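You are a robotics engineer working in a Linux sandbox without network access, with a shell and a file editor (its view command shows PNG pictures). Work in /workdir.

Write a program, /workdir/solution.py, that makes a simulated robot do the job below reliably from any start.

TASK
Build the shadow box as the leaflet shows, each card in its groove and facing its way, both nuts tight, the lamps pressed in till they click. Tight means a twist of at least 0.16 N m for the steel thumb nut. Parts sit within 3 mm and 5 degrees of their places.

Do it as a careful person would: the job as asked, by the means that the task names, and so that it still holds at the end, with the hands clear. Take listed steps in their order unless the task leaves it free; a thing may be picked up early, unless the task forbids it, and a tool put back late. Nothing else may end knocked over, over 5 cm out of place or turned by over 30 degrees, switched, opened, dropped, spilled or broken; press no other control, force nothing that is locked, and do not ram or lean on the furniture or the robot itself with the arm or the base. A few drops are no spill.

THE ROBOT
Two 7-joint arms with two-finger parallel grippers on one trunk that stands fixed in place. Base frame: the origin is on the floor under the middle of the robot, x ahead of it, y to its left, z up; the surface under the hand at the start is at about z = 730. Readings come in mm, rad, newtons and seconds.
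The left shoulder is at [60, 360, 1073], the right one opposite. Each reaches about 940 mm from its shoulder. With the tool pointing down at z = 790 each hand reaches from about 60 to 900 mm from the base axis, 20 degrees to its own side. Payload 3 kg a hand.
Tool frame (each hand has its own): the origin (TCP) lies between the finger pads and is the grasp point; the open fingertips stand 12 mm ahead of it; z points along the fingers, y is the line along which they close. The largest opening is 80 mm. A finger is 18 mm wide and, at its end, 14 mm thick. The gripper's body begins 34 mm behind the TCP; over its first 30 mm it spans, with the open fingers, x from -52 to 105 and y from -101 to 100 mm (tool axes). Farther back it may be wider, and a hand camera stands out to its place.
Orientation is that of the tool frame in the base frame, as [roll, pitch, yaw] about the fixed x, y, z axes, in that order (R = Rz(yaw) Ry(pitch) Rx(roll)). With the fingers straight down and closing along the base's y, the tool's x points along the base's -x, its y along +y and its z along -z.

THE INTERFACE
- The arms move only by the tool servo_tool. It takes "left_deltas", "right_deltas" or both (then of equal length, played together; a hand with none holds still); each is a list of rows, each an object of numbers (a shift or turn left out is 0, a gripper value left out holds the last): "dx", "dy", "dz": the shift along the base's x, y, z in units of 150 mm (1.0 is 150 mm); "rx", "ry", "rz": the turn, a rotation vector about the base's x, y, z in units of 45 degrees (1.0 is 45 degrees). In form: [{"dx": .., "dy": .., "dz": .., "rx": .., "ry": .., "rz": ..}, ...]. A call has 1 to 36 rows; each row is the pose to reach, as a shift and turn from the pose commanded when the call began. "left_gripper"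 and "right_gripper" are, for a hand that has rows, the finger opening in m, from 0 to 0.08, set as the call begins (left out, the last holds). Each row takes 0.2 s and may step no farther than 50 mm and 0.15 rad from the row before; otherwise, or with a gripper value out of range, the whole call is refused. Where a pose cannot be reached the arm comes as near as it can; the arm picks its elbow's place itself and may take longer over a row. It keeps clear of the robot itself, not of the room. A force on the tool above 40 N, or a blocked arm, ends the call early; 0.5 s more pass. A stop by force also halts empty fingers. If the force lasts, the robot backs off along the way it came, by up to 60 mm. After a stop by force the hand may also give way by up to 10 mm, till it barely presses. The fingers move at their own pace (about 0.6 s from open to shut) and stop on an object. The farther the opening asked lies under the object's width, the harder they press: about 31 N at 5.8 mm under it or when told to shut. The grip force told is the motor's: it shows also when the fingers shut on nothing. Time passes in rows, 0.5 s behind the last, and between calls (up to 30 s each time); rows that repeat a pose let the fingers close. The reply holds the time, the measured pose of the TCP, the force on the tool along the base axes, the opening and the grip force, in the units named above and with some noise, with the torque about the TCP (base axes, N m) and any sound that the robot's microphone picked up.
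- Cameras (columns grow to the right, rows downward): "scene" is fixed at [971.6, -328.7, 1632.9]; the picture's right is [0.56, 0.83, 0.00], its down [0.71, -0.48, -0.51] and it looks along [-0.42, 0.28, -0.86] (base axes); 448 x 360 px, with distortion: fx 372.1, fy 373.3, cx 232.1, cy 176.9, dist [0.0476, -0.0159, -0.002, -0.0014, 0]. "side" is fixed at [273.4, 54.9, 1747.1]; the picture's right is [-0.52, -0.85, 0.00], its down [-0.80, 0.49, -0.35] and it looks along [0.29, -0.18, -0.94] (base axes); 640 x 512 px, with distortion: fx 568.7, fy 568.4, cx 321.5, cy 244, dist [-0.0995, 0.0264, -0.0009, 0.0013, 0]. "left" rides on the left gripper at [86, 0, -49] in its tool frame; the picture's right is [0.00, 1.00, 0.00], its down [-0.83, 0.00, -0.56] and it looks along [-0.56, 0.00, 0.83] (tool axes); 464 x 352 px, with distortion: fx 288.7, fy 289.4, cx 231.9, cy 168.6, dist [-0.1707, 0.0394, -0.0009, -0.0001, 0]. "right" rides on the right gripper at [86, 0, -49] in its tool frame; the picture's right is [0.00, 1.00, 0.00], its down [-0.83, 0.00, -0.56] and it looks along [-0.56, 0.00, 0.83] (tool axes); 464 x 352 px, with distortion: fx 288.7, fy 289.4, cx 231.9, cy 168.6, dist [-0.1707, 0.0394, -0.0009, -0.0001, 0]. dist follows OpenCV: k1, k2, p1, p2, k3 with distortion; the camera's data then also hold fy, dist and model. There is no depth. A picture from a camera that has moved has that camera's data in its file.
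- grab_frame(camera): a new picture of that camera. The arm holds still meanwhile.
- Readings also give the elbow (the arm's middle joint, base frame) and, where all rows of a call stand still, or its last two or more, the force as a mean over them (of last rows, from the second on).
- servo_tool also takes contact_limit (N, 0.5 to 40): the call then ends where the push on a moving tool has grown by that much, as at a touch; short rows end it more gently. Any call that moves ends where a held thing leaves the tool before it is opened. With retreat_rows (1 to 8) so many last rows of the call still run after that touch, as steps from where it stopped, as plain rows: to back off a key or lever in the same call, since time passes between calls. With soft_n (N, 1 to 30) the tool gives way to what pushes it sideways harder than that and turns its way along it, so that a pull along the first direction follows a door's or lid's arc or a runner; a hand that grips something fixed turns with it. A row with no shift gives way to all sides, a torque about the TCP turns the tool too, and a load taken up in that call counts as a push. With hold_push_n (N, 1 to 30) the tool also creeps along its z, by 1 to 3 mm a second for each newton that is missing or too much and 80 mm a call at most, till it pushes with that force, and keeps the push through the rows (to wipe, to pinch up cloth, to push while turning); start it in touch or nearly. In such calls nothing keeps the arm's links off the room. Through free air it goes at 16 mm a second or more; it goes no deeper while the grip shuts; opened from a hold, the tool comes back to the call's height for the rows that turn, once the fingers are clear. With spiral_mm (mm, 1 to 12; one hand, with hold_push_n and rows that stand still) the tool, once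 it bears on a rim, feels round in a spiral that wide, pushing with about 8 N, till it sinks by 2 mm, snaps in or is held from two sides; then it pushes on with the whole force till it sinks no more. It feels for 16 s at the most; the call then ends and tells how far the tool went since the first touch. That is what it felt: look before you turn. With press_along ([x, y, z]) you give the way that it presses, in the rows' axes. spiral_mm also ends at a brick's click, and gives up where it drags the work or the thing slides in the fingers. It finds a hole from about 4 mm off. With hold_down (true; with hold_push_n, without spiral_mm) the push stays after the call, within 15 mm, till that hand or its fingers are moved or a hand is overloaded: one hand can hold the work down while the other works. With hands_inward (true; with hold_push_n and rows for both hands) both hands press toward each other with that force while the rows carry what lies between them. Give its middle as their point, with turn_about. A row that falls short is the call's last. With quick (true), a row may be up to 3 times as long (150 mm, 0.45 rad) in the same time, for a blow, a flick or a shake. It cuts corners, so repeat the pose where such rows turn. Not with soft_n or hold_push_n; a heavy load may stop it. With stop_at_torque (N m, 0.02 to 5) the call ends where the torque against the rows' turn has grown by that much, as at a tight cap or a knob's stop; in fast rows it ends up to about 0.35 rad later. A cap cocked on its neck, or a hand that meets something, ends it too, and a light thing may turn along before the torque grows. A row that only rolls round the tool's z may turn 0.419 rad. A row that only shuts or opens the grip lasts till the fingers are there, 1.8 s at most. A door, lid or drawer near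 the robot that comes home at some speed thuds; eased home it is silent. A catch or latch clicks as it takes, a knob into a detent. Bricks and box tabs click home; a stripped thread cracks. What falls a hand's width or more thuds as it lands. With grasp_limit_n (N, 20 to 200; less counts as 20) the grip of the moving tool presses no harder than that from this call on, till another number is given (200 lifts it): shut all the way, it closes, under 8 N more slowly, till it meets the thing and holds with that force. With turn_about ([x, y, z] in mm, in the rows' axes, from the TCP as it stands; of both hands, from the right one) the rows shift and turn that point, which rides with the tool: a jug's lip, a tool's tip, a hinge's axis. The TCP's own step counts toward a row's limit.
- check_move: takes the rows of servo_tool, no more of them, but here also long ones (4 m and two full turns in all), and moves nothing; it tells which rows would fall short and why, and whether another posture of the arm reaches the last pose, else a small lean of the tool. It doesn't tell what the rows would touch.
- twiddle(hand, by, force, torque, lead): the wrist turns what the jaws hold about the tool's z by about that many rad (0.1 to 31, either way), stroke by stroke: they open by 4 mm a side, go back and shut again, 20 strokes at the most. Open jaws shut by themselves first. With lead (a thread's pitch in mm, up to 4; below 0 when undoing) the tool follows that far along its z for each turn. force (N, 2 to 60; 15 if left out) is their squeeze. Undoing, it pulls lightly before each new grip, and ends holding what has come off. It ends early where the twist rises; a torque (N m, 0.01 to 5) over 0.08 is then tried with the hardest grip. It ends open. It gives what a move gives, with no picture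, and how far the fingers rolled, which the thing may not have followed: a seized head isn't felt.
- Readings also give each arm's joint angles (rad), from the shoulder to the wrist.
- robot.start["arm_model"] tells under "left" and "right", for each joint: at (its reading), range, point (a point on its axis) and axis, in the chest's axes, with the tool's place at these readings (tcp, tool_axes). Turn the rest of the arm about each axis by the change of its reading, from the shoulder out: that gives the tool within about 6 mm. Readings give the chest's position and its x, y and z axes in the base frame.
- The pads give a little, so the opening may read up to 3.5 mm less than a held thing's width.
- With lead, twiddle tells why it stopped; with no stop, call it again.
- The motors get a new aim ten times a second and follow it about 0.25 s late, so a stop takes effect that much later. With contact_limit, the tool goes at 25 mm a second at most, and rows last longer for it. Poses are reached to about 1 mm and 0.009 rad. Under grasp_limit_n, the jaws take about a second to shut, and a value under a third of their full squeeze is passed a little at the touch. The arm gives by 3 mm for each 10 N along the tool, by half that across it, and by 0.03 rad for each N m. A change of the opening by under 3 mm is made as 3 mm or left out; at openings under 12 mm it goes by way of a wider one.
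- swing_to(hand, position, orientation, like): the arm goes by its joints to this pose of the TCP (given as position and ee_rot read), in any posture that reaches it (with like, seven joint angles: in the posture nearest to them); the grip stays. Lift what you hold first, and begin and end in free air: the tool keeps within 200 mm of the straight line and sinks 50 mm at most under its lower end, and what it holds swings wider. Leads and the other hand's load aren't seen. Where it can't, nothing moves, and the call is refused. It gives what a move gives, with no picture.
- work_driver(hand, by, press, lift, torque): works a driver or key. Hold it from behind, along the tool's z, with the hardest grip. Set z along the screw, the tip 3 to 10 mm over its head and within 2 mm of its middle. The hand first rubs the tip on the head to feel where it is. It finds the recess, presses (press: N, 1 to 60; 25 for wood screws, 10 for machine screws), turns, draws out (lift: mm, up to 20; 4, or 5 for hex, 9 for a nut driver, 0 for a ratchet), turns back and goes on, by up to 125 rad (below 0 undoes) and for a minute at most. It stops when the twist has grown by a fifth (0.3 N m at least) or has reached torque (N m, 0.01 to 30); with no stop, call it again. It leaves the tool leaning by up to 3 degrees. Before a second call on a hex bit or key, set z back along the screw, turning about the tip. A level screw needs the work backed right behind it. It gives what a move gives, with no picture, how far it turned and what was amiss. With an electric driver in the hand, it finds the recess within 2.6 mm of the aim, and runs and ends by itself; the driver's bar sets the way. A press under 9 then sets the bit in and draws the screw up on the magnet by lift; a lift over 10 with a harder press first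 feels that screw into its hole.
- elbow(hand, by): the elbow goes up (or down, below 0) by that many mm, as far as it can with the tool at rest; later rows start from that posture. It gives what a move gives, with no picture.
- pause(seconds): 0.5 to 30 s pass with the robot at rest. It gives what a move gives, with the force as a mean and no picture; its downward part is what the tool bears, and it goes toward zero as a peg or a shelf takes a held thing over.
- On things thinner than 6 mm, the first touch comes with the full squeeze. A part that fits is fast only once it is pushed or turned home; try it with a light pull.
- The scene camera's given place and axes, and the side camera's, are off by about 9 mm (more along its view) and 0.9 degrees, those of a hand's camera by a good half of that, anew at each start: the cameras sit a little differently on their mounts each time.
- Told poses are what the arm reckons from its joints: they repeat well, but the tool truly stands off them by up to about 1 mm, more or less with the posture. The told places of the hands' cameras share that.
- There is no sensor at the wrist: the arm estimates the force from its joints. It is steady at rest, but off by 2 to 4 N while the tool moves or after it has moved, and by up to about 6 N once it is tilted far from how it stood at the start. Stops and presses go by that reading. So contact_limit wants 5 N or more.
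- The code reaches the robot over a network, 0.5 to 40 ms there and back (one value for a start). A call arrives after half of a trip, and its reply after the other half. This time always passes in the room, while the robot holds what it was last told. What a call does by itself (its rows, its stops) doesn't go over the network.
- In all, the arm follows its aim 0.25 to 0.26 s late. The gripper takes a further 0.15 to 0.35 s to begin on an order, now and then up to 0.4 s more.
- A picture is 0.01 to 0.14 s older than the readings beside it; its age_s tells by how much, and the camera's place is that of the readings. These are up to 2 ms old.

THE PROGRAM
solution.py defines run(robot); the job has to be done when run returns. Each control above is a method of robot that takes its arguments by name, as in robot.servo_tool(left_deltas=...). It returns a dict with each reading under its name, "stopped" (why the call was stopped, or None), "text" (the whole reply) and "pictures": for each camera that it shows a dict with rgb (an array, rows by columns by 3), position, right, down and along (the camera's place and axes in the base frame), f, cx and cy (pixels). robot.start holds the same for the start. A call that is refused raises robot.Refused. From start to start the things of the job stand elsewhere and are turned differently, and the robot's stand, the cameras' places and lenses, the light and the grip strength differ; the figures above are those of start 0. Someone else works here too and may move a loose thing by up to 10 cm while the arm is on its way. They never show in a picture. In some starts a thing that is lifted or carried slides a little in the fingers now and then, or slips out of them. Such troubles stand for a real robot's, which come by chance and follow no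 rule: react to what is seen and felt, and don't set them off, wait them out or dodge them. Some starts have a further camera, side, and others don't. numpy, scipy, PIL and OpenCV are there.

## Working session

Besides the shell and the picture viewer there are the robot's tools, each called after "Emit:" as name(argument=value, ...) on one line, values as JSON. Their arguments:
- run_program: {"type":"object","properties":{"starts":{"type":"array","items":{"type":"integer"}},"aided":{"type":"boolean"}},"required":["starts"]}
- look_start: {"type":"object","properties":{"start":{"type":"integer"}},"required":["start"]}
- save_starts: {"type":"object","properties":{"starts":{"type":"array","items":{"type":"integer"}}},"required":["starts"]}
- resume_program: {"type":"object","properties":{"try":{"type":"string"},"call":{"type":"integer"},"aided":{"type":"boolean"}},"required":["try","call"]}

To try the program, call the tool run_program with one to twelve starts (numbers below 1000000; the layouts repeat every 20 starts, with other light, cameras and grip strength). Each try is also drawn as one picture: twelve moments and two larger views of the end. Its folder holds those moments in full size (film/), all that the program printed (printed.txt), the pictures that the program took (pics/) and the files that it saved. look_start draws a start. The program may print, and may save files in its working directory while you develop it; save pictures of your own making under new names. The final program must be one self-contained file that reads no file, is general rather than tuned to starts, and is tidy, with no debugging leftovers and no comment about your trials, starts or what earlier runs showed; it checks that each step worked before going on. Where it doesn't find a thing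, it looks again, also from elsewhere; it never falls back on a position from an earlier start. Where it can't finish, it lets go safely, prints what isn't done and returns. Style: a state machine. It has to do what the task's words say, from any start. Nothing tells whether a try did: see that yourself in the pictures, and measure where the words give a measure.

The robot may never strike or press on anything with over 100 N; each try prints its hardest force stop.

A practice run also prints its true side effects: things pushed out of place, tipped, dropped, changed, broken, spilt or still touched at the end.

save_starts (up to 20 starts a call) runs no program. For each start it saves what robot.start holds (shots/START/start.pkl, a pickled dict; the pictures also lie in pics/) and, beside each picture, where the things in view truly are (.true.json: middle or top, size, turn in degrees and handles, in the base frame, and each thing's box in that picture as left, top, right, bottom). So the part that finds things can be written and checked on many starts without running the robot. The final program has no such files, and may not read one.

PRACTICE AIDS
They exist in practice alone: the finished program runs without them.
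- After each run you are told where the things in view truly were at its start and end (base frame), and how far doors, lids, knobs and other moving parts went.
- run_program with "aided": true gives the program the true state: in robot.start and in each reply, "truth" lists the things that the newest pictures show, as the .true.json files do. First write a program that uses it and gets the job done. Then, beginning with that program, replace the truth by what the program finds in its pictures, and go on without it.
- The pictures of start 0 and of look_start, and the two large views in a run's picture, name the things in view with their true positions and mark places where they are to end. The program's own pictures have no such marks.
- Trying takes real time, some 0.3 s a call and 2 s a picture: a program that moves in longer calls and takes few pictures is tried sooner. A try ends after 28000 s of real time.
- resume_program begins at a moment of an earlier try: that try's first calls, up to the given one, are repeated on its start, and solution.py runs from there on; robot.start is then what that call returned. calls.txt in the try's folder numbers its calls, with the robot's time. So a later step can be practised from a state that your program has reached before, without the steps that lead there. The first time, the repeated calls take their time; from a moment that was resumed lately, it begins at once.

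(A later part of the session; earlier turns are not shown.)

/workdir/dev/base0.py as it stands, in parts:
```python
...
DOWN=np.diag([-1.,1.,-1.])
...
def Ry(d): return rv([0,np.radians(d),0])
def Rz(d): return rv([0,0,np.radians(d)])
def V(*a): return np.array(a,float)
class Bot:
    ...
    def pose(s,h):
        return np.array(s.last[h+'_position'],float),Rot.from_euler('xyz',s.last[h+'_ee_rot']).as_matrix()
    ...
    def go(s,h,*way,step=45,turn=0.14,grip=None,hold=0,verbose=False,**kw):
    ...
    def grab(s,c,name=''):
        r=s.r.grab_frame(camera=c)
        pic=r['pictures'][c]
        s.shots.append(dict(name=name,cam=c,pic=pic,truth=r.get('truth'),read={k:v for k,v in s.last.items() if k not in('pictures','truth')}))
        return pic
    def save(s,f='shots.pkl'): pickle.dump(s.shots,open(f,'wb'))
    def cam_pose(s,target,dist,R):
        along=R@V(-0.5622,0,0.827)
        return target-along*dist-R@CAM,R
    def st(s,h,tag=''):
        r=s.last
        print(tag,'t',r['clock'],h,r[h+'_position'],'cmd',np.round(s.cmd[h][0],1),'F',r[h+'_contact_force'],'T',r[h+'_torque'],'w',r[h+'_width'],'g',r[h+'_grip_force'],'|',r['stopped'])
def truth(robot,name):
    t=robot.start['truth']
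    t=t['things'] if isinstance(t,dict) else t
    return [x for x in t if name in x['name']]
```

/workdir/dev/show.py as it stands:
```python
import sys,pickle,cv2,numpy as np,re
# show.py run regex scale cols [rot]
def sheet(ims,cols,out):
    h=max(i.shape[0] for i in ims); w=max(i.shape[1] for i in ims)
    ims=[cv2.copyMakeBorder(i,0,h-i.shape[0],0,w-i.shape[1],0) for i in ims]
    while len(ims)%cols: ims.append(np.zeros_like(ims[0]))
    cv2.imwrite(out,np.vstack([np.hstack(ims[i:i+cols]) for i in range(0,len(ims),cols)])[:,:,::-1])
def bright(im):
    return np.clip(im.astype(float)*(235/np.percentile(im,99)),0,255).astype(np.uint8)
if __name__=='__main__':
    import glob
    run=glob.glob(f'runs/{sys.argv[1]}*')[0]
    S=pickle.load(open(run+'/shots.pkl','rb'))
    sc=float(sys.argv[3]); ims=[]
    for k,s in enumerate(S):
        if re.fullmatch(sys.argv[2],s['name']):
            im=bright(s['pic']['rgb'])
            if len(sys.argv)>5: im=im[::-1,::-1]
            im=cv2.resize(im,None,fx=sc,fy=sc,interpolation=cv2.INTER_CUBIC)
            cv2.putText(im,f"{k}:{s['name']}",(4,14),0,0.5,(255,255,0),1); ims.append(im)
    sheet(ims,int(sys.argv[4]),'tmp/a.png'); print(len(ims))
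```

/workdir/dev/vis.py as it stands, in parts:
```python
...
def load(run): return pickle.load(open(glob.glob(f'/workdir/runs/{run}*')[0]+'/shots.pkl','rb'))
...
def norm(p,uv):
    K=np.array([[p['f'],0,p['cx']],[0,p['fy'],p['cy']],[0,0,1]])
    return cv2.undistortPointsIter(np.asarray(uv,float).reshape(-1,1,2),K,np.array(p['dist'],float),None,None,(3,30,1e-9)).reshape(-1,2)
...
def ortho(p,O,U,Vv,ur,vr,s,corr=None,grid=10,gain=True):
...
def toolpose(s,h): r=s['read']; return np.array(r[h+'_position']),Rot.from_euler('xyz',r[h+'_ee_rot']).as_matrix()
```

```bash
cd /workdir
cat > dev/ex3.py <<'E'
def tr(b,name):
    return [(t['centre'],t['yaw'],t['tilt']) for t in b.last['truth'] if name in t['name']]
def run(robot):
    b=Bot(robot)
    C=np.array(truth(robot,'case')[0]['centre']); C[2]=0
    b.go('right',(V(450,-350,1100),DOWN))
    P=C+V(0,480,0)
    for name,R in(('camera',Rz(-90)@DOWN@Ry(-45)),('box',Rz(90)@DOWN@Ry(65))):
        b.go('left',(P+V(0,0,950),DOWN),grip=0); b.go('left',(P+V(0,0,950),R)); b.go('left',(P+V(0,0,780),R),hold=2); b.st('left',name)
        b.go('left',(P+V(0,0,738),R),step=3,contact_limit=6); b.st('left',name)
        b.go('left',(P+V(0,0,950),R))
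    b.go('left',(P+V(0,0,1000),DOWN))
    R=Rz(-90)@DOWN
    b.go('right',b.cam_pose(C+V(0,0,890),290,Rz(35)@Ry(-30)@DOWN))
    for k,name in enumerate(('blue','gold','grey','teal','green','red','white','pane')):
        c=np.array(truth(robot,name)[0]['centre']); c[2]=0
        b.go('left',(c+V(0,0,975),R),grip=24); b.grab('left','above_'+name)
        b.go('left',(c+V(0,0,870),R),hold=1); b.grab('left','near_'+name)
        b.go('left',(c+V(0,0,836),R),step=15,hold=1); b.st('left','down')
        b.go('left',(None,None),grip=0,hold=3); b.st('left','shut'); b.grab('left','shut_'+name)
        b.go('left',(c+V(0,0,880),R),step=15); b.go('left',(c+V(0,0,985),R))
        g=C+V(35-14*k,0,0)
        b.go('left',(g+V(0,0,985),R),(g+V(0,0,956),R),hold=2); b.st('left','over'); b.grab('left','over_'+name); b.grab('right','face_'+name)
        print(name,tr(b,name))
        r=b.go('left',(g+V(0,0,930),R),step=4,contact_limit=6); b.st('left','enter');b.grab('right','enter_'+name)
        r=b.go('left',(g+V(0,0,863),R),step=15); b.st('left','in')
        b.go('left',(None,None),grip=14,hold=4); b.st('left','open'); print(b.last['text'].count('\n'),[l for l in b.last['text'].split('\n') if not l.startswith(('left','right','chest','clock'))])
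        b.go('left',(g+V(0,0,975),R)); b.grab('left','done_'+name); print(name,tr(b,name))
    b.save()
E
cat dev/base0.py dev/ex3.py > solution.py
```

```text
(no output)
```

Emit:
run_program(starts=[4], aided=true)

```text
start 4: the program ran to its end; ended at 170 s after 157 calls; force stops 0; side effects: none; picture: runs/005_start4/film.png
truly, at the start (base frame, mm): clear pane middle [575.0, 210.0, 789.0], turned -90.0 degrees; white scene card middle [467.0, 210.0, 789.0], turned -90.0 degrees; red scene card middle [395.0, 210.0, 789.0], turned -90.0 degrees; green scene card middle [611.0, 210.0, 789.0], turned -90.0 degrees; teal scene card middle [503.0, 210.0, 789.0], turned -90.0 degrees; grey scene card middle [431.0, 210.0, 789.0], turned -90.0 degrees; gold scene card middle [539.0, 210.0, 789.0], turned -90.0 degrees; blue scene card middle [647.0, 210.0, 789.0], turned -90.0 degrees; shadow box lid middle [598.0, -220.0, 751.0], turned -90.0 degrees; steel thumb nut middle [414.0, -45.0, 745.0], turned 57.0 degrees; push-in lamp middle [437.0, 4.0, 750.0], turned 88.0 degrees; steel thumb nut middle [489.0, -191.0, 745.0], turned -130.0 degrees; push-in lamp middle [369.0, -261.0, 750.0], turned 129.0 degrees; orange peg stamp middle [704.0, -362.0, 758.0], turned -90.0 degrees; shadow box case middle [538.0, -5.0, 803.0], turned -90.0 degrees; green peg stamp middle [704.0, -415.0, 758.0], turned -90.0 degrees
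truly, at the end (base frame, mm): clear pane middle [475.0, -4.0, 799.0], turned -90.0 degrees; white scene card middle [489.0, -5.0, 799.0], turned -90.0 degrees; red scene card middle [503.0, -4.0, 799.0], turned -90.0 degrees; green scene card middle [517.0, -4.0, 799.0], turned -90.0 degrees; teal scene card middle [531.0, -5.0, 799.0], turned -90.0 degrees; grey scene card middle [545.0, -4.0, 799.0], turned -90.0 degrees; gold scene card middle [558.0, -5.0, 799.0], turned -90.0 degrees; blue scene card middle [573.0, -5.0, 799.0], turned -90.0 degrees; shadow box lid middle [598.0, -220.0, 751.0], turned -90.0 degrees; steel thumb nut middle [414.0, -45.0, 745.0], turned 57.0 degrees; push-in lamp middle [439.0, 4.0, 750.0], turned -1.0 degrees; steel thumb nut middle [489.0, -191.0, 745.0], turned -130.0 degrees; push-in lamp middle [370.0, -260.0, 750.0], turned 41.0 degrees; shadow box case middle [538.0, -5.0, 803.0], turned -90.0 degrees; shadow box project board middle [627.0, -5.0, 749.0], turned -90.0 degrees; shadow box leaflet middle [806.0, -5.0, 872.0], turned -90.0 degrees
1 []
green [([517.0, -4.0, 799.0], -90.0, 0)]
down t 120.2 left [394.3, 209.7, 835.4] cmd [395. 210. 836.] F [-1.2, 0.0, 0.5] T [0.04, -0.13, 0.08] w 24.5 g 0.1 | None
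shut t 121.9 left [394.3, 209.7, 835.4] cmd [395. 210. 836.] F [-1.2, -0.2, 0.3] T [0.06, -0.15, 0.1] w 1.4 g 26.0 | None
over t 126.5 left [502.9, -5.4, 955.7] cmd [503.  -5. 956.] F [-0.9, 0.2, 0.3] T [0.25, -0.26, 0.11] w 1.4 g 26.4 | None
red [([502.0, -5.0, 909.0], -90.0, 0)]
enter t 128.5 left [503.0, -5.3, 929.2] cmd [503.  -5. 930.] F [-1.4, 0.0, -0.4] T [0.2, -0.17, 0.24] w 1.4 g 26.1 | None
in t 130.0 left [502.7, -4.7, 862.7] cmd [503.  -5. 863.] F [-1.4, -1.1, -0.6] T [0.23, -0.44, 0.13] w 1.4 g 25.5 | None
open t 131.9 left [502.7, -4.7, 862.5] cmd [503.  -5. 863.] F [-1.5, -0.9, -0.3] T [0.2, -0.43, 0.11] w 14.4 g 0.0 | None
21 []
red [([502.0, -4.0, 799.0], -90.0, 0)]
down t 138.9 left [466.7, 210.3, 835.3] cmd [467. 210. 836.] F [-1.8, -0.6, 0.2] T [0.14, -0.18, 0.14] w 24.5 g 0.0 | None
shut t 140.6 left [466.7, 210.3, 835.3] cmd [467. 210. 836.] F [-1.8, -0.8, 0.2] T [0.15, -0.18, 0.15] w 1.4 g 25.9 | None
over t 145.0 left [489.2, -5.1, 955.7] cmd [489.  -5. 956.] F [-0.9, 1.7, -0.7] T [-0.19, -0.18, 0.08] w 1.4 g 25.8 | None
white [([489.0, -5.0, 909.0], -90.0, 0)]
enter t 147.0 left [488.8, -5.0, 929.9] cmd [489.  -5. 930.] F [-2.0, 1.2, 0.0] T [0.02, -0.21, 0.25] w 1.4 g 26.2 | None
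in t 148.9 left [488.8, -4.9, 862.9] cmd [489.  -5. 863.] F [-1.5, -0.4, -0.4] T [0.29, -0.02, 0.05] w 1.4 g 26.0 | None
open t 150.8 left [489.0, -4.9, 862.8] cmd [489.  -5. 863.] F [-1.7, -0.1, -1.2] T [0.24, -0.06, -0.01] w 14.4 g 0.1 | None
21 []
white [([489.0, -5.0, 799.0], -90.0, 0)]
down t 156.4 left [575.1, 209.8, 835.7] cmd [575. 210. 836.] F [0.0, 1.0, -0.4] T [0.04, -0.15, 0.25] w 24.5 g 0.0 | None
shut t 158.1 left [575.1, 209.9, 835.8] cmd [575. 210. 836.] F [-0.2, 1.2, -0.2] T [0.04, -0.17, 0.24] w 1.4 g 26.0 | None
over t 162.7 left [475.2, -5.1, 955.6] cmd [475.  -5. 956.] F [0.2, 1.1, -2.1] T [0.01, 0.01, 0.12] w 1.4 g 26.0 | None
pane [([475.0, -4.0, 909.0], -90.0, 0)]
enter t 164.7 left [475.2, -5.0, 929.9] cmd [475.  -5. 930.] F [0.7, 1.8, -2.1] T [-0.01, 0.09, 0.31] w 1.4 g 26.2 | None
in t 166.6 left [475.2, -4.7, 862.3] cmd [475.  -5. 863.] F [-0.7, -0.2, -0.1] T [-0.06, -0.24, 0.18] w 1.4 g 26.1 | None
open t 168.5 left [475.2, -4.8, 862.4] cmd [475.  -5. 863.] F [-0.5, 0.1, 0.1] T [-0.07, -0.2, 0.18] w 14.4 g 0.1 | None
21 []
pane [([475.0, -4.0, 799.0], -90.0, 0)]
```

```bash
cd /workdir; head -8 runs/005_start4/printed.txt | cut -c1-260; grep -E '^(enter|in) ' runs/005_start4/printed.txt | cut -c1-130 | head -10; python3 dev/show.py 005 '(above|near|shut|over|done)_(teal)|face_(teal|red|white|gold|grey|green|pane)' 1.0 4 r
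```

```text
camera t 8.1 left [538.0, 474.2, 780.1] cmd [538. 475. 780.] F [-3.0, 0.2, -2.1] T [-0.13, -0.12, 0.37] w 0.0 g 20.3 | None
STOP stopped in row 8 (left hand): the force on the tool changed by as much as was asked; the commanded pose now lies on the row's line, as far along as the tool got []
camera t 10.2 left [538.0, 475.2, 762.8] cmd [538.  475.2 762.8] F [-3.5, -0.8, -0.8] T [-0.1, -0.23, 0.35] w 0.0 g 20.3 | stopped in row 8 (left hand): the force on the tool changed by as much as was asked; the commanded pose now lies on the row's line, as fa
box t 19.9 left [537.9, 474.0, 779.6] cmd [538. 475. 780.] F [-4.3, -0.6, -1.6] T [-0.01, 0.0, 0.4] w 0.0 g 19.8 | None
STOP stopped in row 9 (left hand): the force on the tool changed by as much as was asked; the commanded pose now lies on the row's line, as far along as the tool got []
box t 22.3 left [538.1, 474.5, 758.2] cmd [538.1 474.5 758.2] F [-4.4, 0.1, -3.0] T [-0.12, 0.06, 0.6] w 0.0 g 20.5 | stopped in row 9 (left hand): the force on the tool changed by as much as was asked; the commanded pose now lies on the row's line, as far alo
down t 34.6 left [646.6, 209.9, 836.1] cmd [647. 210. 836.] F [-1.4, 1.2, -1.0] T [-0.08, -0.19, 0.15] w 24.1 g 0.0 | None
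shut t 36.3 left [646.6, 209.9, 836.2] cmd [647. 210. 836.] F [-1.2, 1.0, -1.0] T [-0.04, -0.2, 0.15] w 1.4 g 25.7 | None
enter t 42.9 left [572.8, -5.5, 930.0] cmd [573.  -5. 930.] F [-0.7, -0.5, -0.2] T [0.14, -0.37, 0.08] w 1.4 g 25.7 | None
in t 44.5 left [573.2, -5.2, 862.6] cmd [573.  -5. 863.] F [-0.6, 0.0, 0.0] T [-0.17, 0.15, -0.02] w 1.4 g 25.8 | None
enter t 59.9 left [558.6, -5.4, 929.6] cmd [559.  -5. 930.] F [-1.9, 0.1, 0.4] T [0.05, -0.26, 0.18] w 1.4 g 26.1 | None
in t 61.5 left [558.7, -5.2, 862.3] cmd [559.  -5. 863.] F [-0.5, 0.6, 0.9] T [0.01, 0.1, 0.13] w 1.4 g 25.7 | None
enter t 77.1 left [544.9, -5.5, 929.7] cmd [545.  -5. 930.] F [-2.3, -0.8, -0.2] T [0.19, -0.12, 0.27] w 1.4 g 26.2 | None
in t 78.7 left [544.7, -4.7, 862.4] cmd [545.  -5. 863.] F [-1.5, 0.2, -0.1] T [0.08, -0.22, 0.36] w 1.4 g 26.0 | None
enter t 93.9 left [531.0, -4.9, 929.8] cmd [531.  -5. 930.] F [-0.5, -0.6, -0.1] T [0.19, -0.17, 0.12] w 1.4 g 25.6 | None
in t 95.4 left [531.3, -5.4, 862.2] cmd [531.  -5. 863.] F [-0.5, -0.1, -0.7] T [-0.01, -0.13, 0.26] w 1.4 g 25.8 | None
enter t 111.1 left [517.0, -5.2, 929.5] cmd [517.  -5. 930.] F [-0.7, 0.4, 0.5] T [0.1, -0.18, 0.28] w 1.4 g 26.5 | None
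in t 112.6 left [516.9, -4.8, 862.0] cmd [517.  -5. 863.] F [-0.3, 0.3, 0.0] T [0.18, -0.06, 0.15] w 1.4 g 25.9 | None
12
```

View /workdir/tmp/a.png

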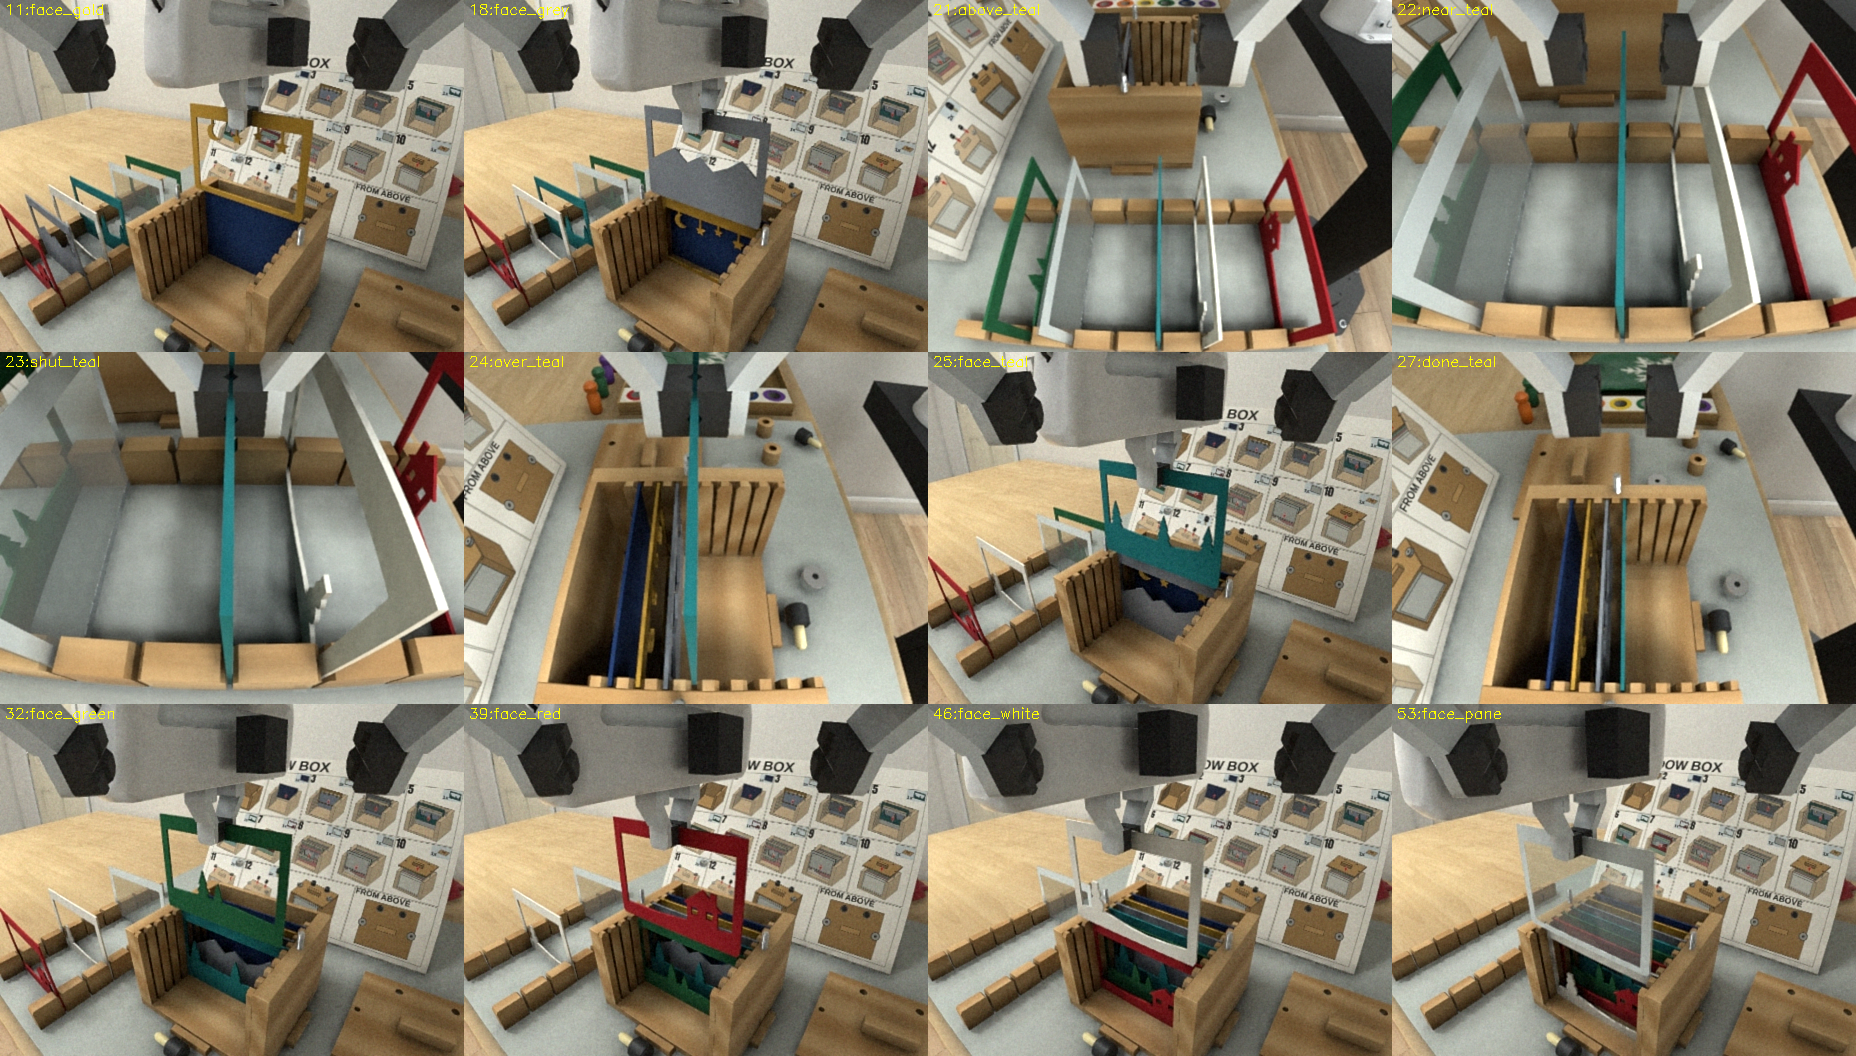

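```bash
cd /workdir
cat > tmp/h.py <<'E'
import sys; sys.path.insert(0,'/workdir/dev'); sys.path.insert(0,'/workdir/tmp')
from vis import *; from show import sheet; from base0 import *
S={s['name']:s for s in load('005')}
from scipy.optimize import least_squares
ims=[]
for n in('blue','gold','grey','teal','green','red','white','pane'):
    s=S['face_'+n]; p,R=toolpose(s,'left')
    ims.append(ortho(s['pic'],p+V(0,0,3-50),(0,-1,0),(0,0,1),(-80,80),(62,-62),2.95,None,10))
sheet(ims,4,'tmp/a.png')
S3={s['name']:s for s in load('003')}
a=cv2.imread('tmp/a.png'); row=[]
for n in('leaf45_80','leaf45_0','leaf45_-80','leaf-25_0','leaf-25_-80'):
    pass
s=S3['leaf45_-80']; O=V(538+169.4,-55,739); U=V(0,-1,0); W=V(0.5,0,0.866)
im=ortho(S3['leaf45_0']['pic'],O,U,W,(-210,60),(265,100),3.5,None,0); im2=ortho(S3['leaf45_-80']['pic'],O,U,W,(-60,210),(265,100),3.5,None,0)
b=np.hstack([im,im2])[:,:a.shape[1],::-1]
cv2.imwrite('tmp/a.png',np.vstack([a,b]))
E
python3 tmp/h.py
```

```text
(no output)
```

View /workdir/tmp/a.png

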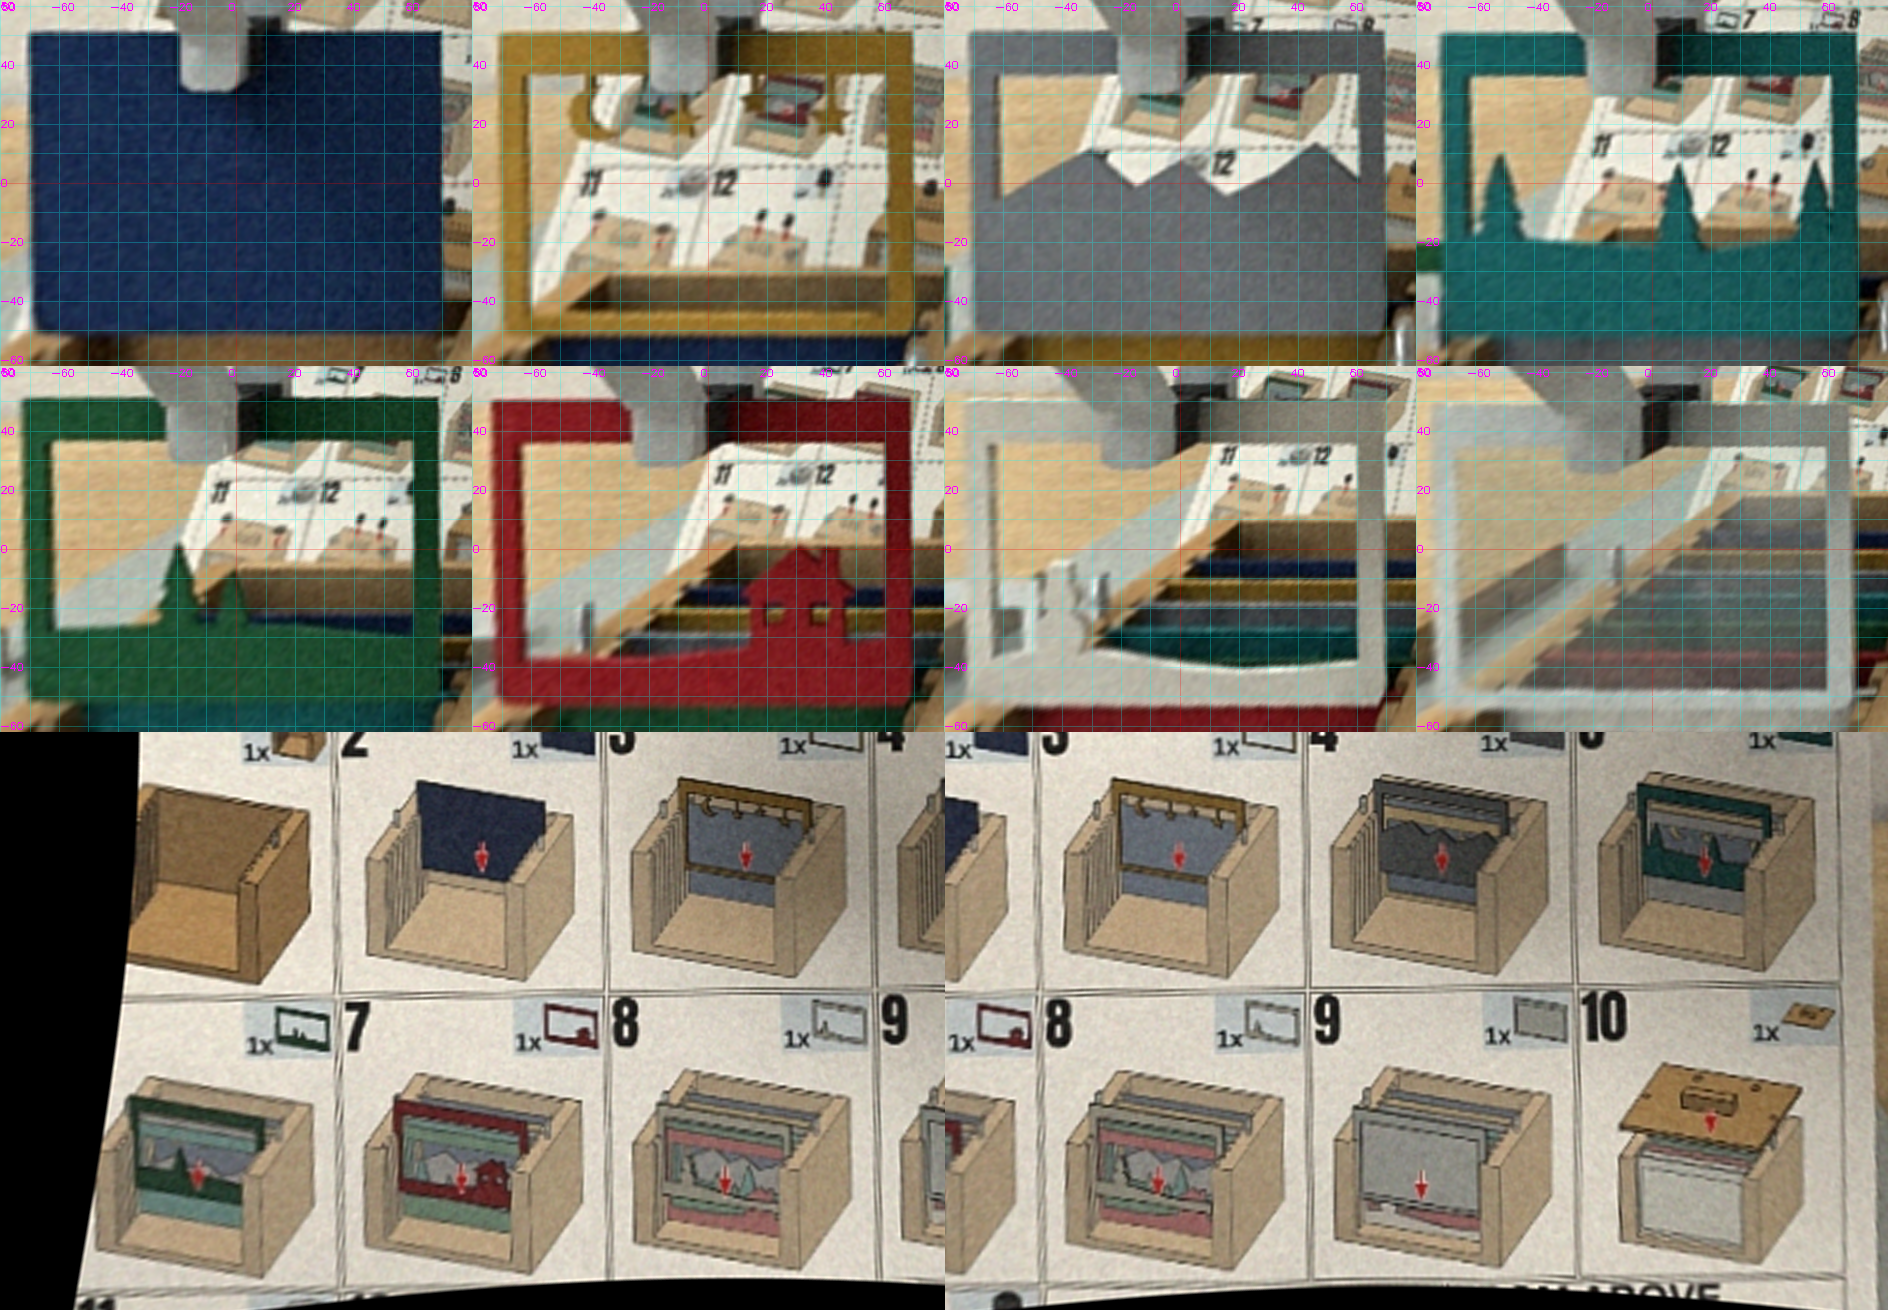

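```bash
cd /workdir
tail -3 runs/005_start4/calls.txt
cat > dev/ex4.py <<'E'
def tr(b,name):
    return [(t['centre'],t['yaw'],t['tilt'],t['foot_top_z']) for t in b.last['truth'] if name in t['name']]
def extra(r): print('   >>',[l for l in r['text'].split('\n') if not l.startswith(('left_','right_','chest','clock','left joints','right joints'))],[k for k in r if not k.startswith(('left_','right_','chest','clock','left j','right j','text','stopped','truth','pictures'))])
def run(robot):
    b=Bot(robot); h='right'
    C=V(538,-5,0); L=V(598,-220,0)
    b.go('left',(C+V(-100,330,1050),Rz(-90)@DOWN))
    b.go('left',b.cam_pose(C+V(0,0,870),300,Rz(-60)@Ry(-30)@DOWN))
    R=Rz(90)@DOWN
    b.go(h,(L+V(0,0,1000),R)); b.go(h,(L+V(0,0,860),R),grip=40); b.grab(h,'lid_above')
    b.go(h,(L+V(0,0,759),R),step=25,hold=1); b.go(h,(None,None),grip=0,hold=3); b.st(h,'lid')
    b.go(h,(L+V(0,0,920),R)); b.grab(h,'lid_held'); b.go(h,(C+V(0,0,920),R),(C+V(0,0,894),R),hold=2); b.grab(h,'lid_over'); b.grab('left','lid_over_l'); print(tr(b,'lid')); b.st(h)
    r=b.go(h,(C+V(0,0,864),R),step=3,contact_limit=7); b.st(h,'lid down'); extra(r); print(tr(b,'lid')); b.grab(h,'lid_down')
    b.go(h,(None,None),grip=40,hold=2); b.go(h,(C+V(0,0,980),R)); b.grab(h,'lid_done'); print(tr(b,'lid'))
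    N=V(489,-191,0); R=DOWN
    b.go(h,(N+V(0,0,980),R),(N+V(0,0,830),R),grip=45); b.grab(h,'nut_above'); print(tr(b,'nut'))
    b.go(h,(N+V(0,0,753),R),step=25,hold=1); b.go(h,(None,None),grip=0,hold=3); b.st(h,'nut')
    b.go(h,(N+V(0,0,920),R)); b.grab(h,'nut_held')
    S=C+V(0,-76.5,0)
    b.go(h,(S+V(0,0,920),R),(S+V(0,0,890),R),hold=2); b.grab(h,'nut_over'); b.grab('left','nut_over_l'); print(tr(b,'nut')); b.st(h)
    r=b.go(h,(S+V(0,0,872),R),step=2,contact_limit=6); b.st(h,'nut down'); extra(r); print(tr(b,'nut')); b.grab(h,'nut_down')
    for i in range(6):
        b.last=r=robot.twiddle(hand=h,by=31 if i else 6,force=15,torque=0.25,lead=1.0); b.st(h,'tw'); extra(r); print(tr(b,'nut'),r['right_ee_rot'])
        b.grab('left',f'tw{i}')
        if r['stopped']: break
    b.save()
E
cat dev/base0.py dev/ex4.py > solution.py
```

```text
155 168.5 s servo_tool
156 169.6 s servo_tool
157 169.6 s grab_frame
```

Emit:
resume_program(try="runs/005_start4", call=156, aided=true)

```text
start 4: the program ran to its end; ended at 250 s after 32 calls; force stops 0; side effects: none; picture: runs/006_start4/film.png
truly, at the start (base frame, mm): clear pane middle [575.0, 210.0, 789.0], turned -90.0 degrees; white scene card middle [467.0, 210.0, 789.0], turned -90.0 degrees; red scene card middle [395.0, 210.0, 789.0], turned -90.0 degrees; green scene card middle [611.0, 210.0, 789.0], turned -90.0 degrees; teal scene card middle [503.0, 210.0, 789.0], turned -90.0 degrees; grey scene card middle [431.0, 210.0, 789.0], turned -90.0 degrees; gold scene card middle [539.0, 210.0, 789.0], turned -90.0 degrees; blue scene card middle [647.0, 210.0, 789.0], turned -90.0 degrees; shadow box lid middle [598.0, -220.0, 751.0], turned -90.0 degrees; steel thumb nut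 middle [414.0, -45.0, 745.0], turned 57.0 degrees; push-in lamp middle [437.0, 4.0, 750.0], turned 88.0 degrees; steel thumb nut middle [489.0, -191.0, 745.0], turned -130.0 degrees; push-in lamp middle [369.0, -261.0, 750.0], turned 129.0 degrees; orange peg stamp middle [704.0, -362.0, 758.0], turned -90.0 degrees; shadow box case middle [538.0, -5.0, 803.0], turned -90.0 degrees; green peg stamp middle [704.0, -415.0, 758.0], turned -90.0 degrees
truly, at the end (base frame, mm): clear pane middle [475.0, -4.0, 799.0], turned -90.0 degrees; white scene card middle [489.0, -5.0, 799.0], turned -90.0 degrees; red scene card middle [503.0, -4.0, 799.0], turned -90.0 degrees; green scene card middle [516.0, -4.0, 799.0], turned -90.0 degrees; teal scene card middle [531.0, -5.0, 799.0], turned -90.0 degrees; grey scene card middle [545.0, -4.0, 799.0], turned -90.0 degrees; gold scene card middle [558.0, -4.0, 799.0], turned -90.0 degrees; blue scene card middle [573.0, -4.0, 799.0], turned -90.0 degrees; shadow box lid middle [540.0, -6.0, 871.0], turned -93.0 degrees; steel thumb nut middle [414.0, -45.0, 745.0], turned 57.0 degrees; push-in lamp middle [439.0, 4.0, 750.0], turned -1.0 degrees; steel thumb nut middle [478.0, -189.0, 745.0], turned -161.0 degrees; push-in lamp middle [370.0, -260.0, 750.0], turned 41.0 degrees; shadow box case middle [538.0, -4.0, 803.0], turned -90.0 degrees; shadow box project board middle [627.0, -5.0, 749.0], turned -90.0 degrees; shadow box leaflet middle [806.0, -5.0, 872.0], turned -90.0 degrees
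lid down t 185.4 right [538.7, -4.5, 887.4] cmd [538.7  -4.5 887.4] F [-0.4, -1.3, -1.1] T [0.24, 0.09, -0.05] w 15.8 g 26.2 | stopped in row 5 (right hand): the force on the tool changed by as much as was asked; the commanded pose now lies on the row's line, as far along as the tool got
   >> ["stopped in row 5 (right hand): the force on the tool changed by as much as was asked; the commanded pose now lies on the row's line, as far along as the tool got"] []
[([543.0, -5.0, 880.0], -90.0, 0, [868.0, 892.0])]
[([545.0, -5.0, 879.0], -90.0, 14, [849.0, 908.0])]
[([414.0, -45.0, 745.0], 57.0, 0, [739.0, 752.0]), ([489.0, -191.0, 745.0], -130.0, 0, [739.0, 752.0])]
nut t 195.3 right [488.4, -191.7, 752.9] cmd [ 489. -191.  753.] F [-1.4, -3.5, -0.9] T [0.38, 0.0, -0.08] w 24.1 g 26.3 | None
[([414.0, -45.0, 745.0], 57.0, 0, [739.0, 752.0]), ([538.0, -81.0, 883.0], -130.0, 1, [876.0, 890.0])]
 t 198.4 right [537.5, -81.5, 890.1] cmd [538.  -81.5 890. ] F [1.8, -1.4, -0.8] T [0.06, 0.19, -0.08] w 24.1 g 26.1 | None
STOP stopped in row 4 (right hand): the force on the tool changed by as much as was asked; the commanded pose now lies on the row's line, as far along as the tool got []
nut down t 199.8 right [537.8, -81.5, 888.0] cmd [537.8 -81.5 888. ] F [1.9, -1.7, 0.0] T [0.12, 0.23, -0.07] w 24.1 g 25.9 | stopped in row 4 (right hand): the force on the tool changed by as much as was asked; the commanded pose now lies on the row's line, as far along as the tool got
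   >> ["stopped in row 4 (right hand): the force on the tool changed by as much as was asked; the commanded pose now lies on the row's line, as far along as the tool got"] []
[([414.0, -45.0, 745.0], 57.0, 0, [739.0, 752.0]), ([538.0, -81.0, 881.0], -130.0, 1, [874.0, 887.0])]
tw t 228.7 right [536.7, -81.6, 888.1] cmd [537.8 -81.5 888. ] F [-0.7, -0.2, 0.9] T [0.09, 0.1, -0.01] w 38.5 g 0.0 | None
   >> ['fingers rolled: 6.004', 'strokes: 4'] ['fingers rolled', 'strokes']
[([414.0, -45.0, 745.0], 57.0, 0, [739.0, 752.0]), ([537.0, -80.0, 880.0], -113.0, 5, [872.0, 888.0])] [-3.136, -0.002, -2.864]
tw t 250.2 right [536.1, -82.8, 886.4] cmd [537.8 -81.5 888. ] F [0.1, 0.0, 0.7] T [-0.02, 0.23, -0.09] w 0.0 g 5.2 | the grip shut on nothing
   >> ['heard: thud', 'fingers rolled: 2.094', 'strokes: 2', 'stopped: the grip shut on nothing'] ['heard', 'fingers rolled', 'strokes']
[([414.0, -45.0, 745.0], 57.0, 0, [739.0, 752.0]), ([478.0, -189.0, 745.0], -161.0, 180, [739.0, 752.0])] [3.133, -0.005, -1.819]
```

```bash
cd /workdir; head -4 runs/006_start4/printed.txt | cut -c1-200; cat > tmp/h.py <<'E'
import sys; sys.path.insert(0,'/workdir/dev')
from vis import *; from show import sheet,bright; from base0 import *
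S={s['name']:s for s in load('004')}; c=pickle.load(open('tmp/corr004.pkl','rb'))
L=V(598,-220,0)
o=lambda n,O,ur,vr,s,g=5: ortho(S[n]['pic'],O,(1,0,0),(0,1,0),ur,vr,s,c[S[n]['cam']],g)
ims=[o(n,L+V(0,0,763),(-30,20),(-38,38),4.6) for n in('lid_0_25','lid_70_10')]
ims=[np.hstack(ims)]
T={s['name']:s for s in load('006')}
ims+=[bright(T[n]['pic']['rgb'])[::-1,::-1] for n in('lid_above','lid_over','lid_over_l','nut_above','nut_held','nut_over','nut_over_l')]
sheet(ims,4,'tmp/a.png')
E
python3 tmp/h.py
```

```text
lid t 180.4 right [597.9, -219.8, 758.5] cmd [ 598. -220.  759.] F [-0.1, -0.4, 0.8] T [0.07, 0.2, -0.04] w 15.8 g 25.9 | None
[([543.0, -5.0, 886.0], -90.0, 0, [874.0, 898.0])]
 t 183.9 right [538.3, -4.6, 893.4] cmd [538.  -5. 894.] F [-1.1, -1.4, -0.9] T [0.28, 0.05, 0.0] w 15.8 g 26.0 | None
STOP stopped in row 5 (right hand): the force on the tool changed by as much as was asked; the commanded pose now lies on the row's line, as far along as the tool got []
```

View /workdir/tmp/a.png

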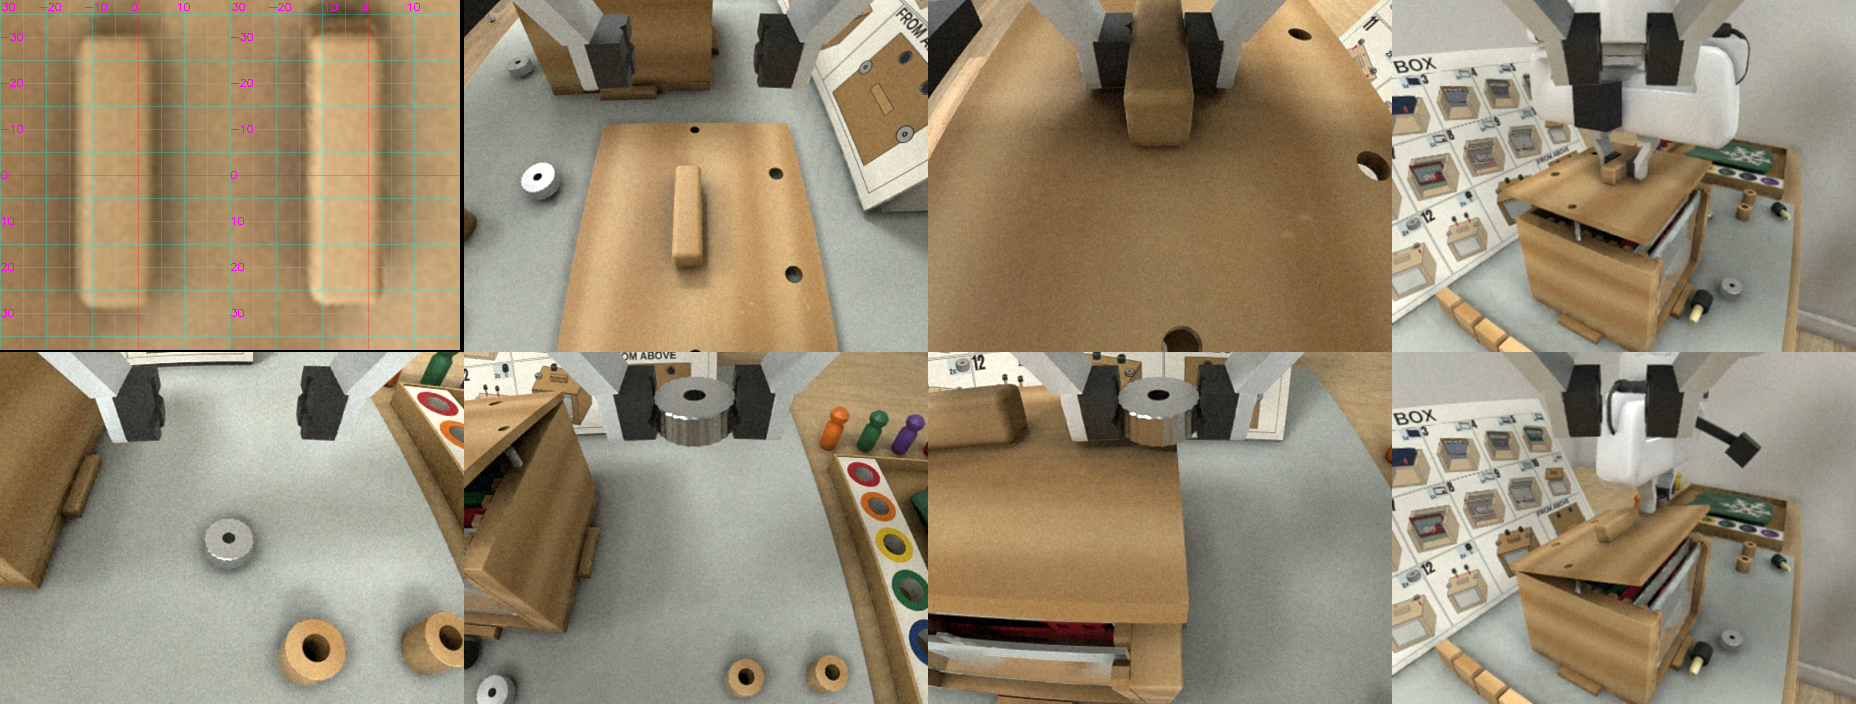

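```bash
cd /workdir
python3 - <<'E'
s=open('dev/ex4.py').read()
s=s.replace("L=V(598,-220,0)","L=V(593,-220,0); C0=C; C=C+V(-5,0.5,0)").replace("    N=V(489","    C=C0+V(0,0.5,0)\n    N=V(489")
s=s.replace("    b.save()\n","""    b.cmd[h]=b.pose(h); b.go(h,(b.cmd[h][0]+V(0,0,80),None)); b.go(h,(None,DOWN)); b.grab(h,'nut_done')
    P=np.array([t for t in tr(b,'lamp') if t[0][1]<-100][0][0]); P[2]=0
    b.go(h,(P+V(0,0,950),DOWN),(P+V(0,0,830),DOWN),grip=45); pic=b.grab(h,'lamp_above')
    im=ortho(pic,P+V(0,0,750),(1,0,0),(0,1,0),(-30,30),(-30,30),2,None,0).astype(float); g=im.mean(2)
    hd=np.argwhere(g<70).mean(0)[::-1]; stm=np.argwhere((g>170)&(im[...,1]-im[...,2]>22)&(im[...,0]-im[...,1]<18)).mean(0)[::-1]
    a=(stm-hd)/np.linalg.norm(stm-hd); print('axis',a,hd,stm); a=V(*a,0)
    yaw=np.degrees(np.arctan2(a[1],a[0])); flip=abs(yaw)>90
    if flip: yaw=(yaw+360)%360-180
    H=P-10*a; R=Rz(yaw)@DOWN
    b.go(h,(H+V(0,0,830),R)); b.go(h,(H+V(0,0,753),R),step=25,hold=1); b.go(h,(None,None),grip=0,hold=3); b.st(h,'lamp'); b.go(h,(H+V(0,0,850),R)); b.grab(h,'lamp_held')
    R=Rz(180 if flip else 0)@DOWN; H=C+V(60,-235,0)
    b.go(h,(H+V(0,0,850),R)); b.go(h,(H+V(0,0,753.5),R),step=25,hold=1); b.go(h,(None,None),grip=40,hold=3); b.go(h,(H+V(0,0,900),R)); print(tr(b,'lamp'))
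    al=51; R=Rz(180)@DOWN; b.go(h,(None,R)); R=R@Ry(al); print('z',R[:,2],'x',R[:,0])
    T=H+V(-3,0,755.5)
    b.go(h,(T+V(0,0,100),R)); b.go(h,(T-70*R[:,2],R)); b.grab(h,'lamp_tilt'); b.go(h,(T,R),step=10,hold=1,contact_limit=8); b.go(h,(None,None),grip=0,hold=3); b.st(h,'lamp2'); print(tr(b,'lamp'),b.last['right_joint angles']); b.grab(h,'lamp_held2')
    tip=R.T@(H+V(30,0,750)-b.pose(h)[0]); print('tip',tip)
    b.go(h,(T+V(0,0,220),R))
    R=Rz(180)@DOWN@Ry(al-90); b.go(h,(None,R)); R=Rz(-90)@R; print('z',R[:,2],'x',R[:,0]); b.go(h,(None,R))
    G=C+V(55.5,35,855.5)-R@tip
    b.go(h,(G+V(0,0,60),R),(G+V(0,0,6),R),hold=1); b.grab(h,'lamp_over'); b.grab('left','lamp_over_l'); b.st(h); print(tr(b,'lamp'),b.last['right_joint angles'])
    r=b.go(h,(G+V(0,0,-10),R),step=2,contact_limit=6); b.st(h,'lamp in'); extra(r); print(tr(b,'lamp'))
    b.go(h,(None,None),grip=36,hold=3); print(tr(b,'lamp')); b.go(h,(b.cmd[h][0]-40*R[:,2],R),(G+V(0,0,100),R)); b.grab('left','lamp_loose_l'); print(tr(b,'lamp'))
    R=Rz(90)@DOWN; G=C+V(55.5,35,0)
    b.go(h,(G+V(0,0,960),R),grip=0); b.go(h,(G+V(0,0,912),R))
    for lim in(6,12,20,30):
        r=b.go(h,(G+V(0,0,877),R),step=2,contact_limit=lim); b.st(h,'press'); extra(r); print(tr(b,'lamp'))
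    b.go(h,(G+V(0,0,960),R)); b.grab('left','lamp_done_l'); print(tr(b,'lamp'))
    b.save()
""")
open('dev/ex4.py','w').write(s)
E
cat dev/base0.py dev/vis.py dev/ex4.py > solution.py
```

```text
(no output)
```

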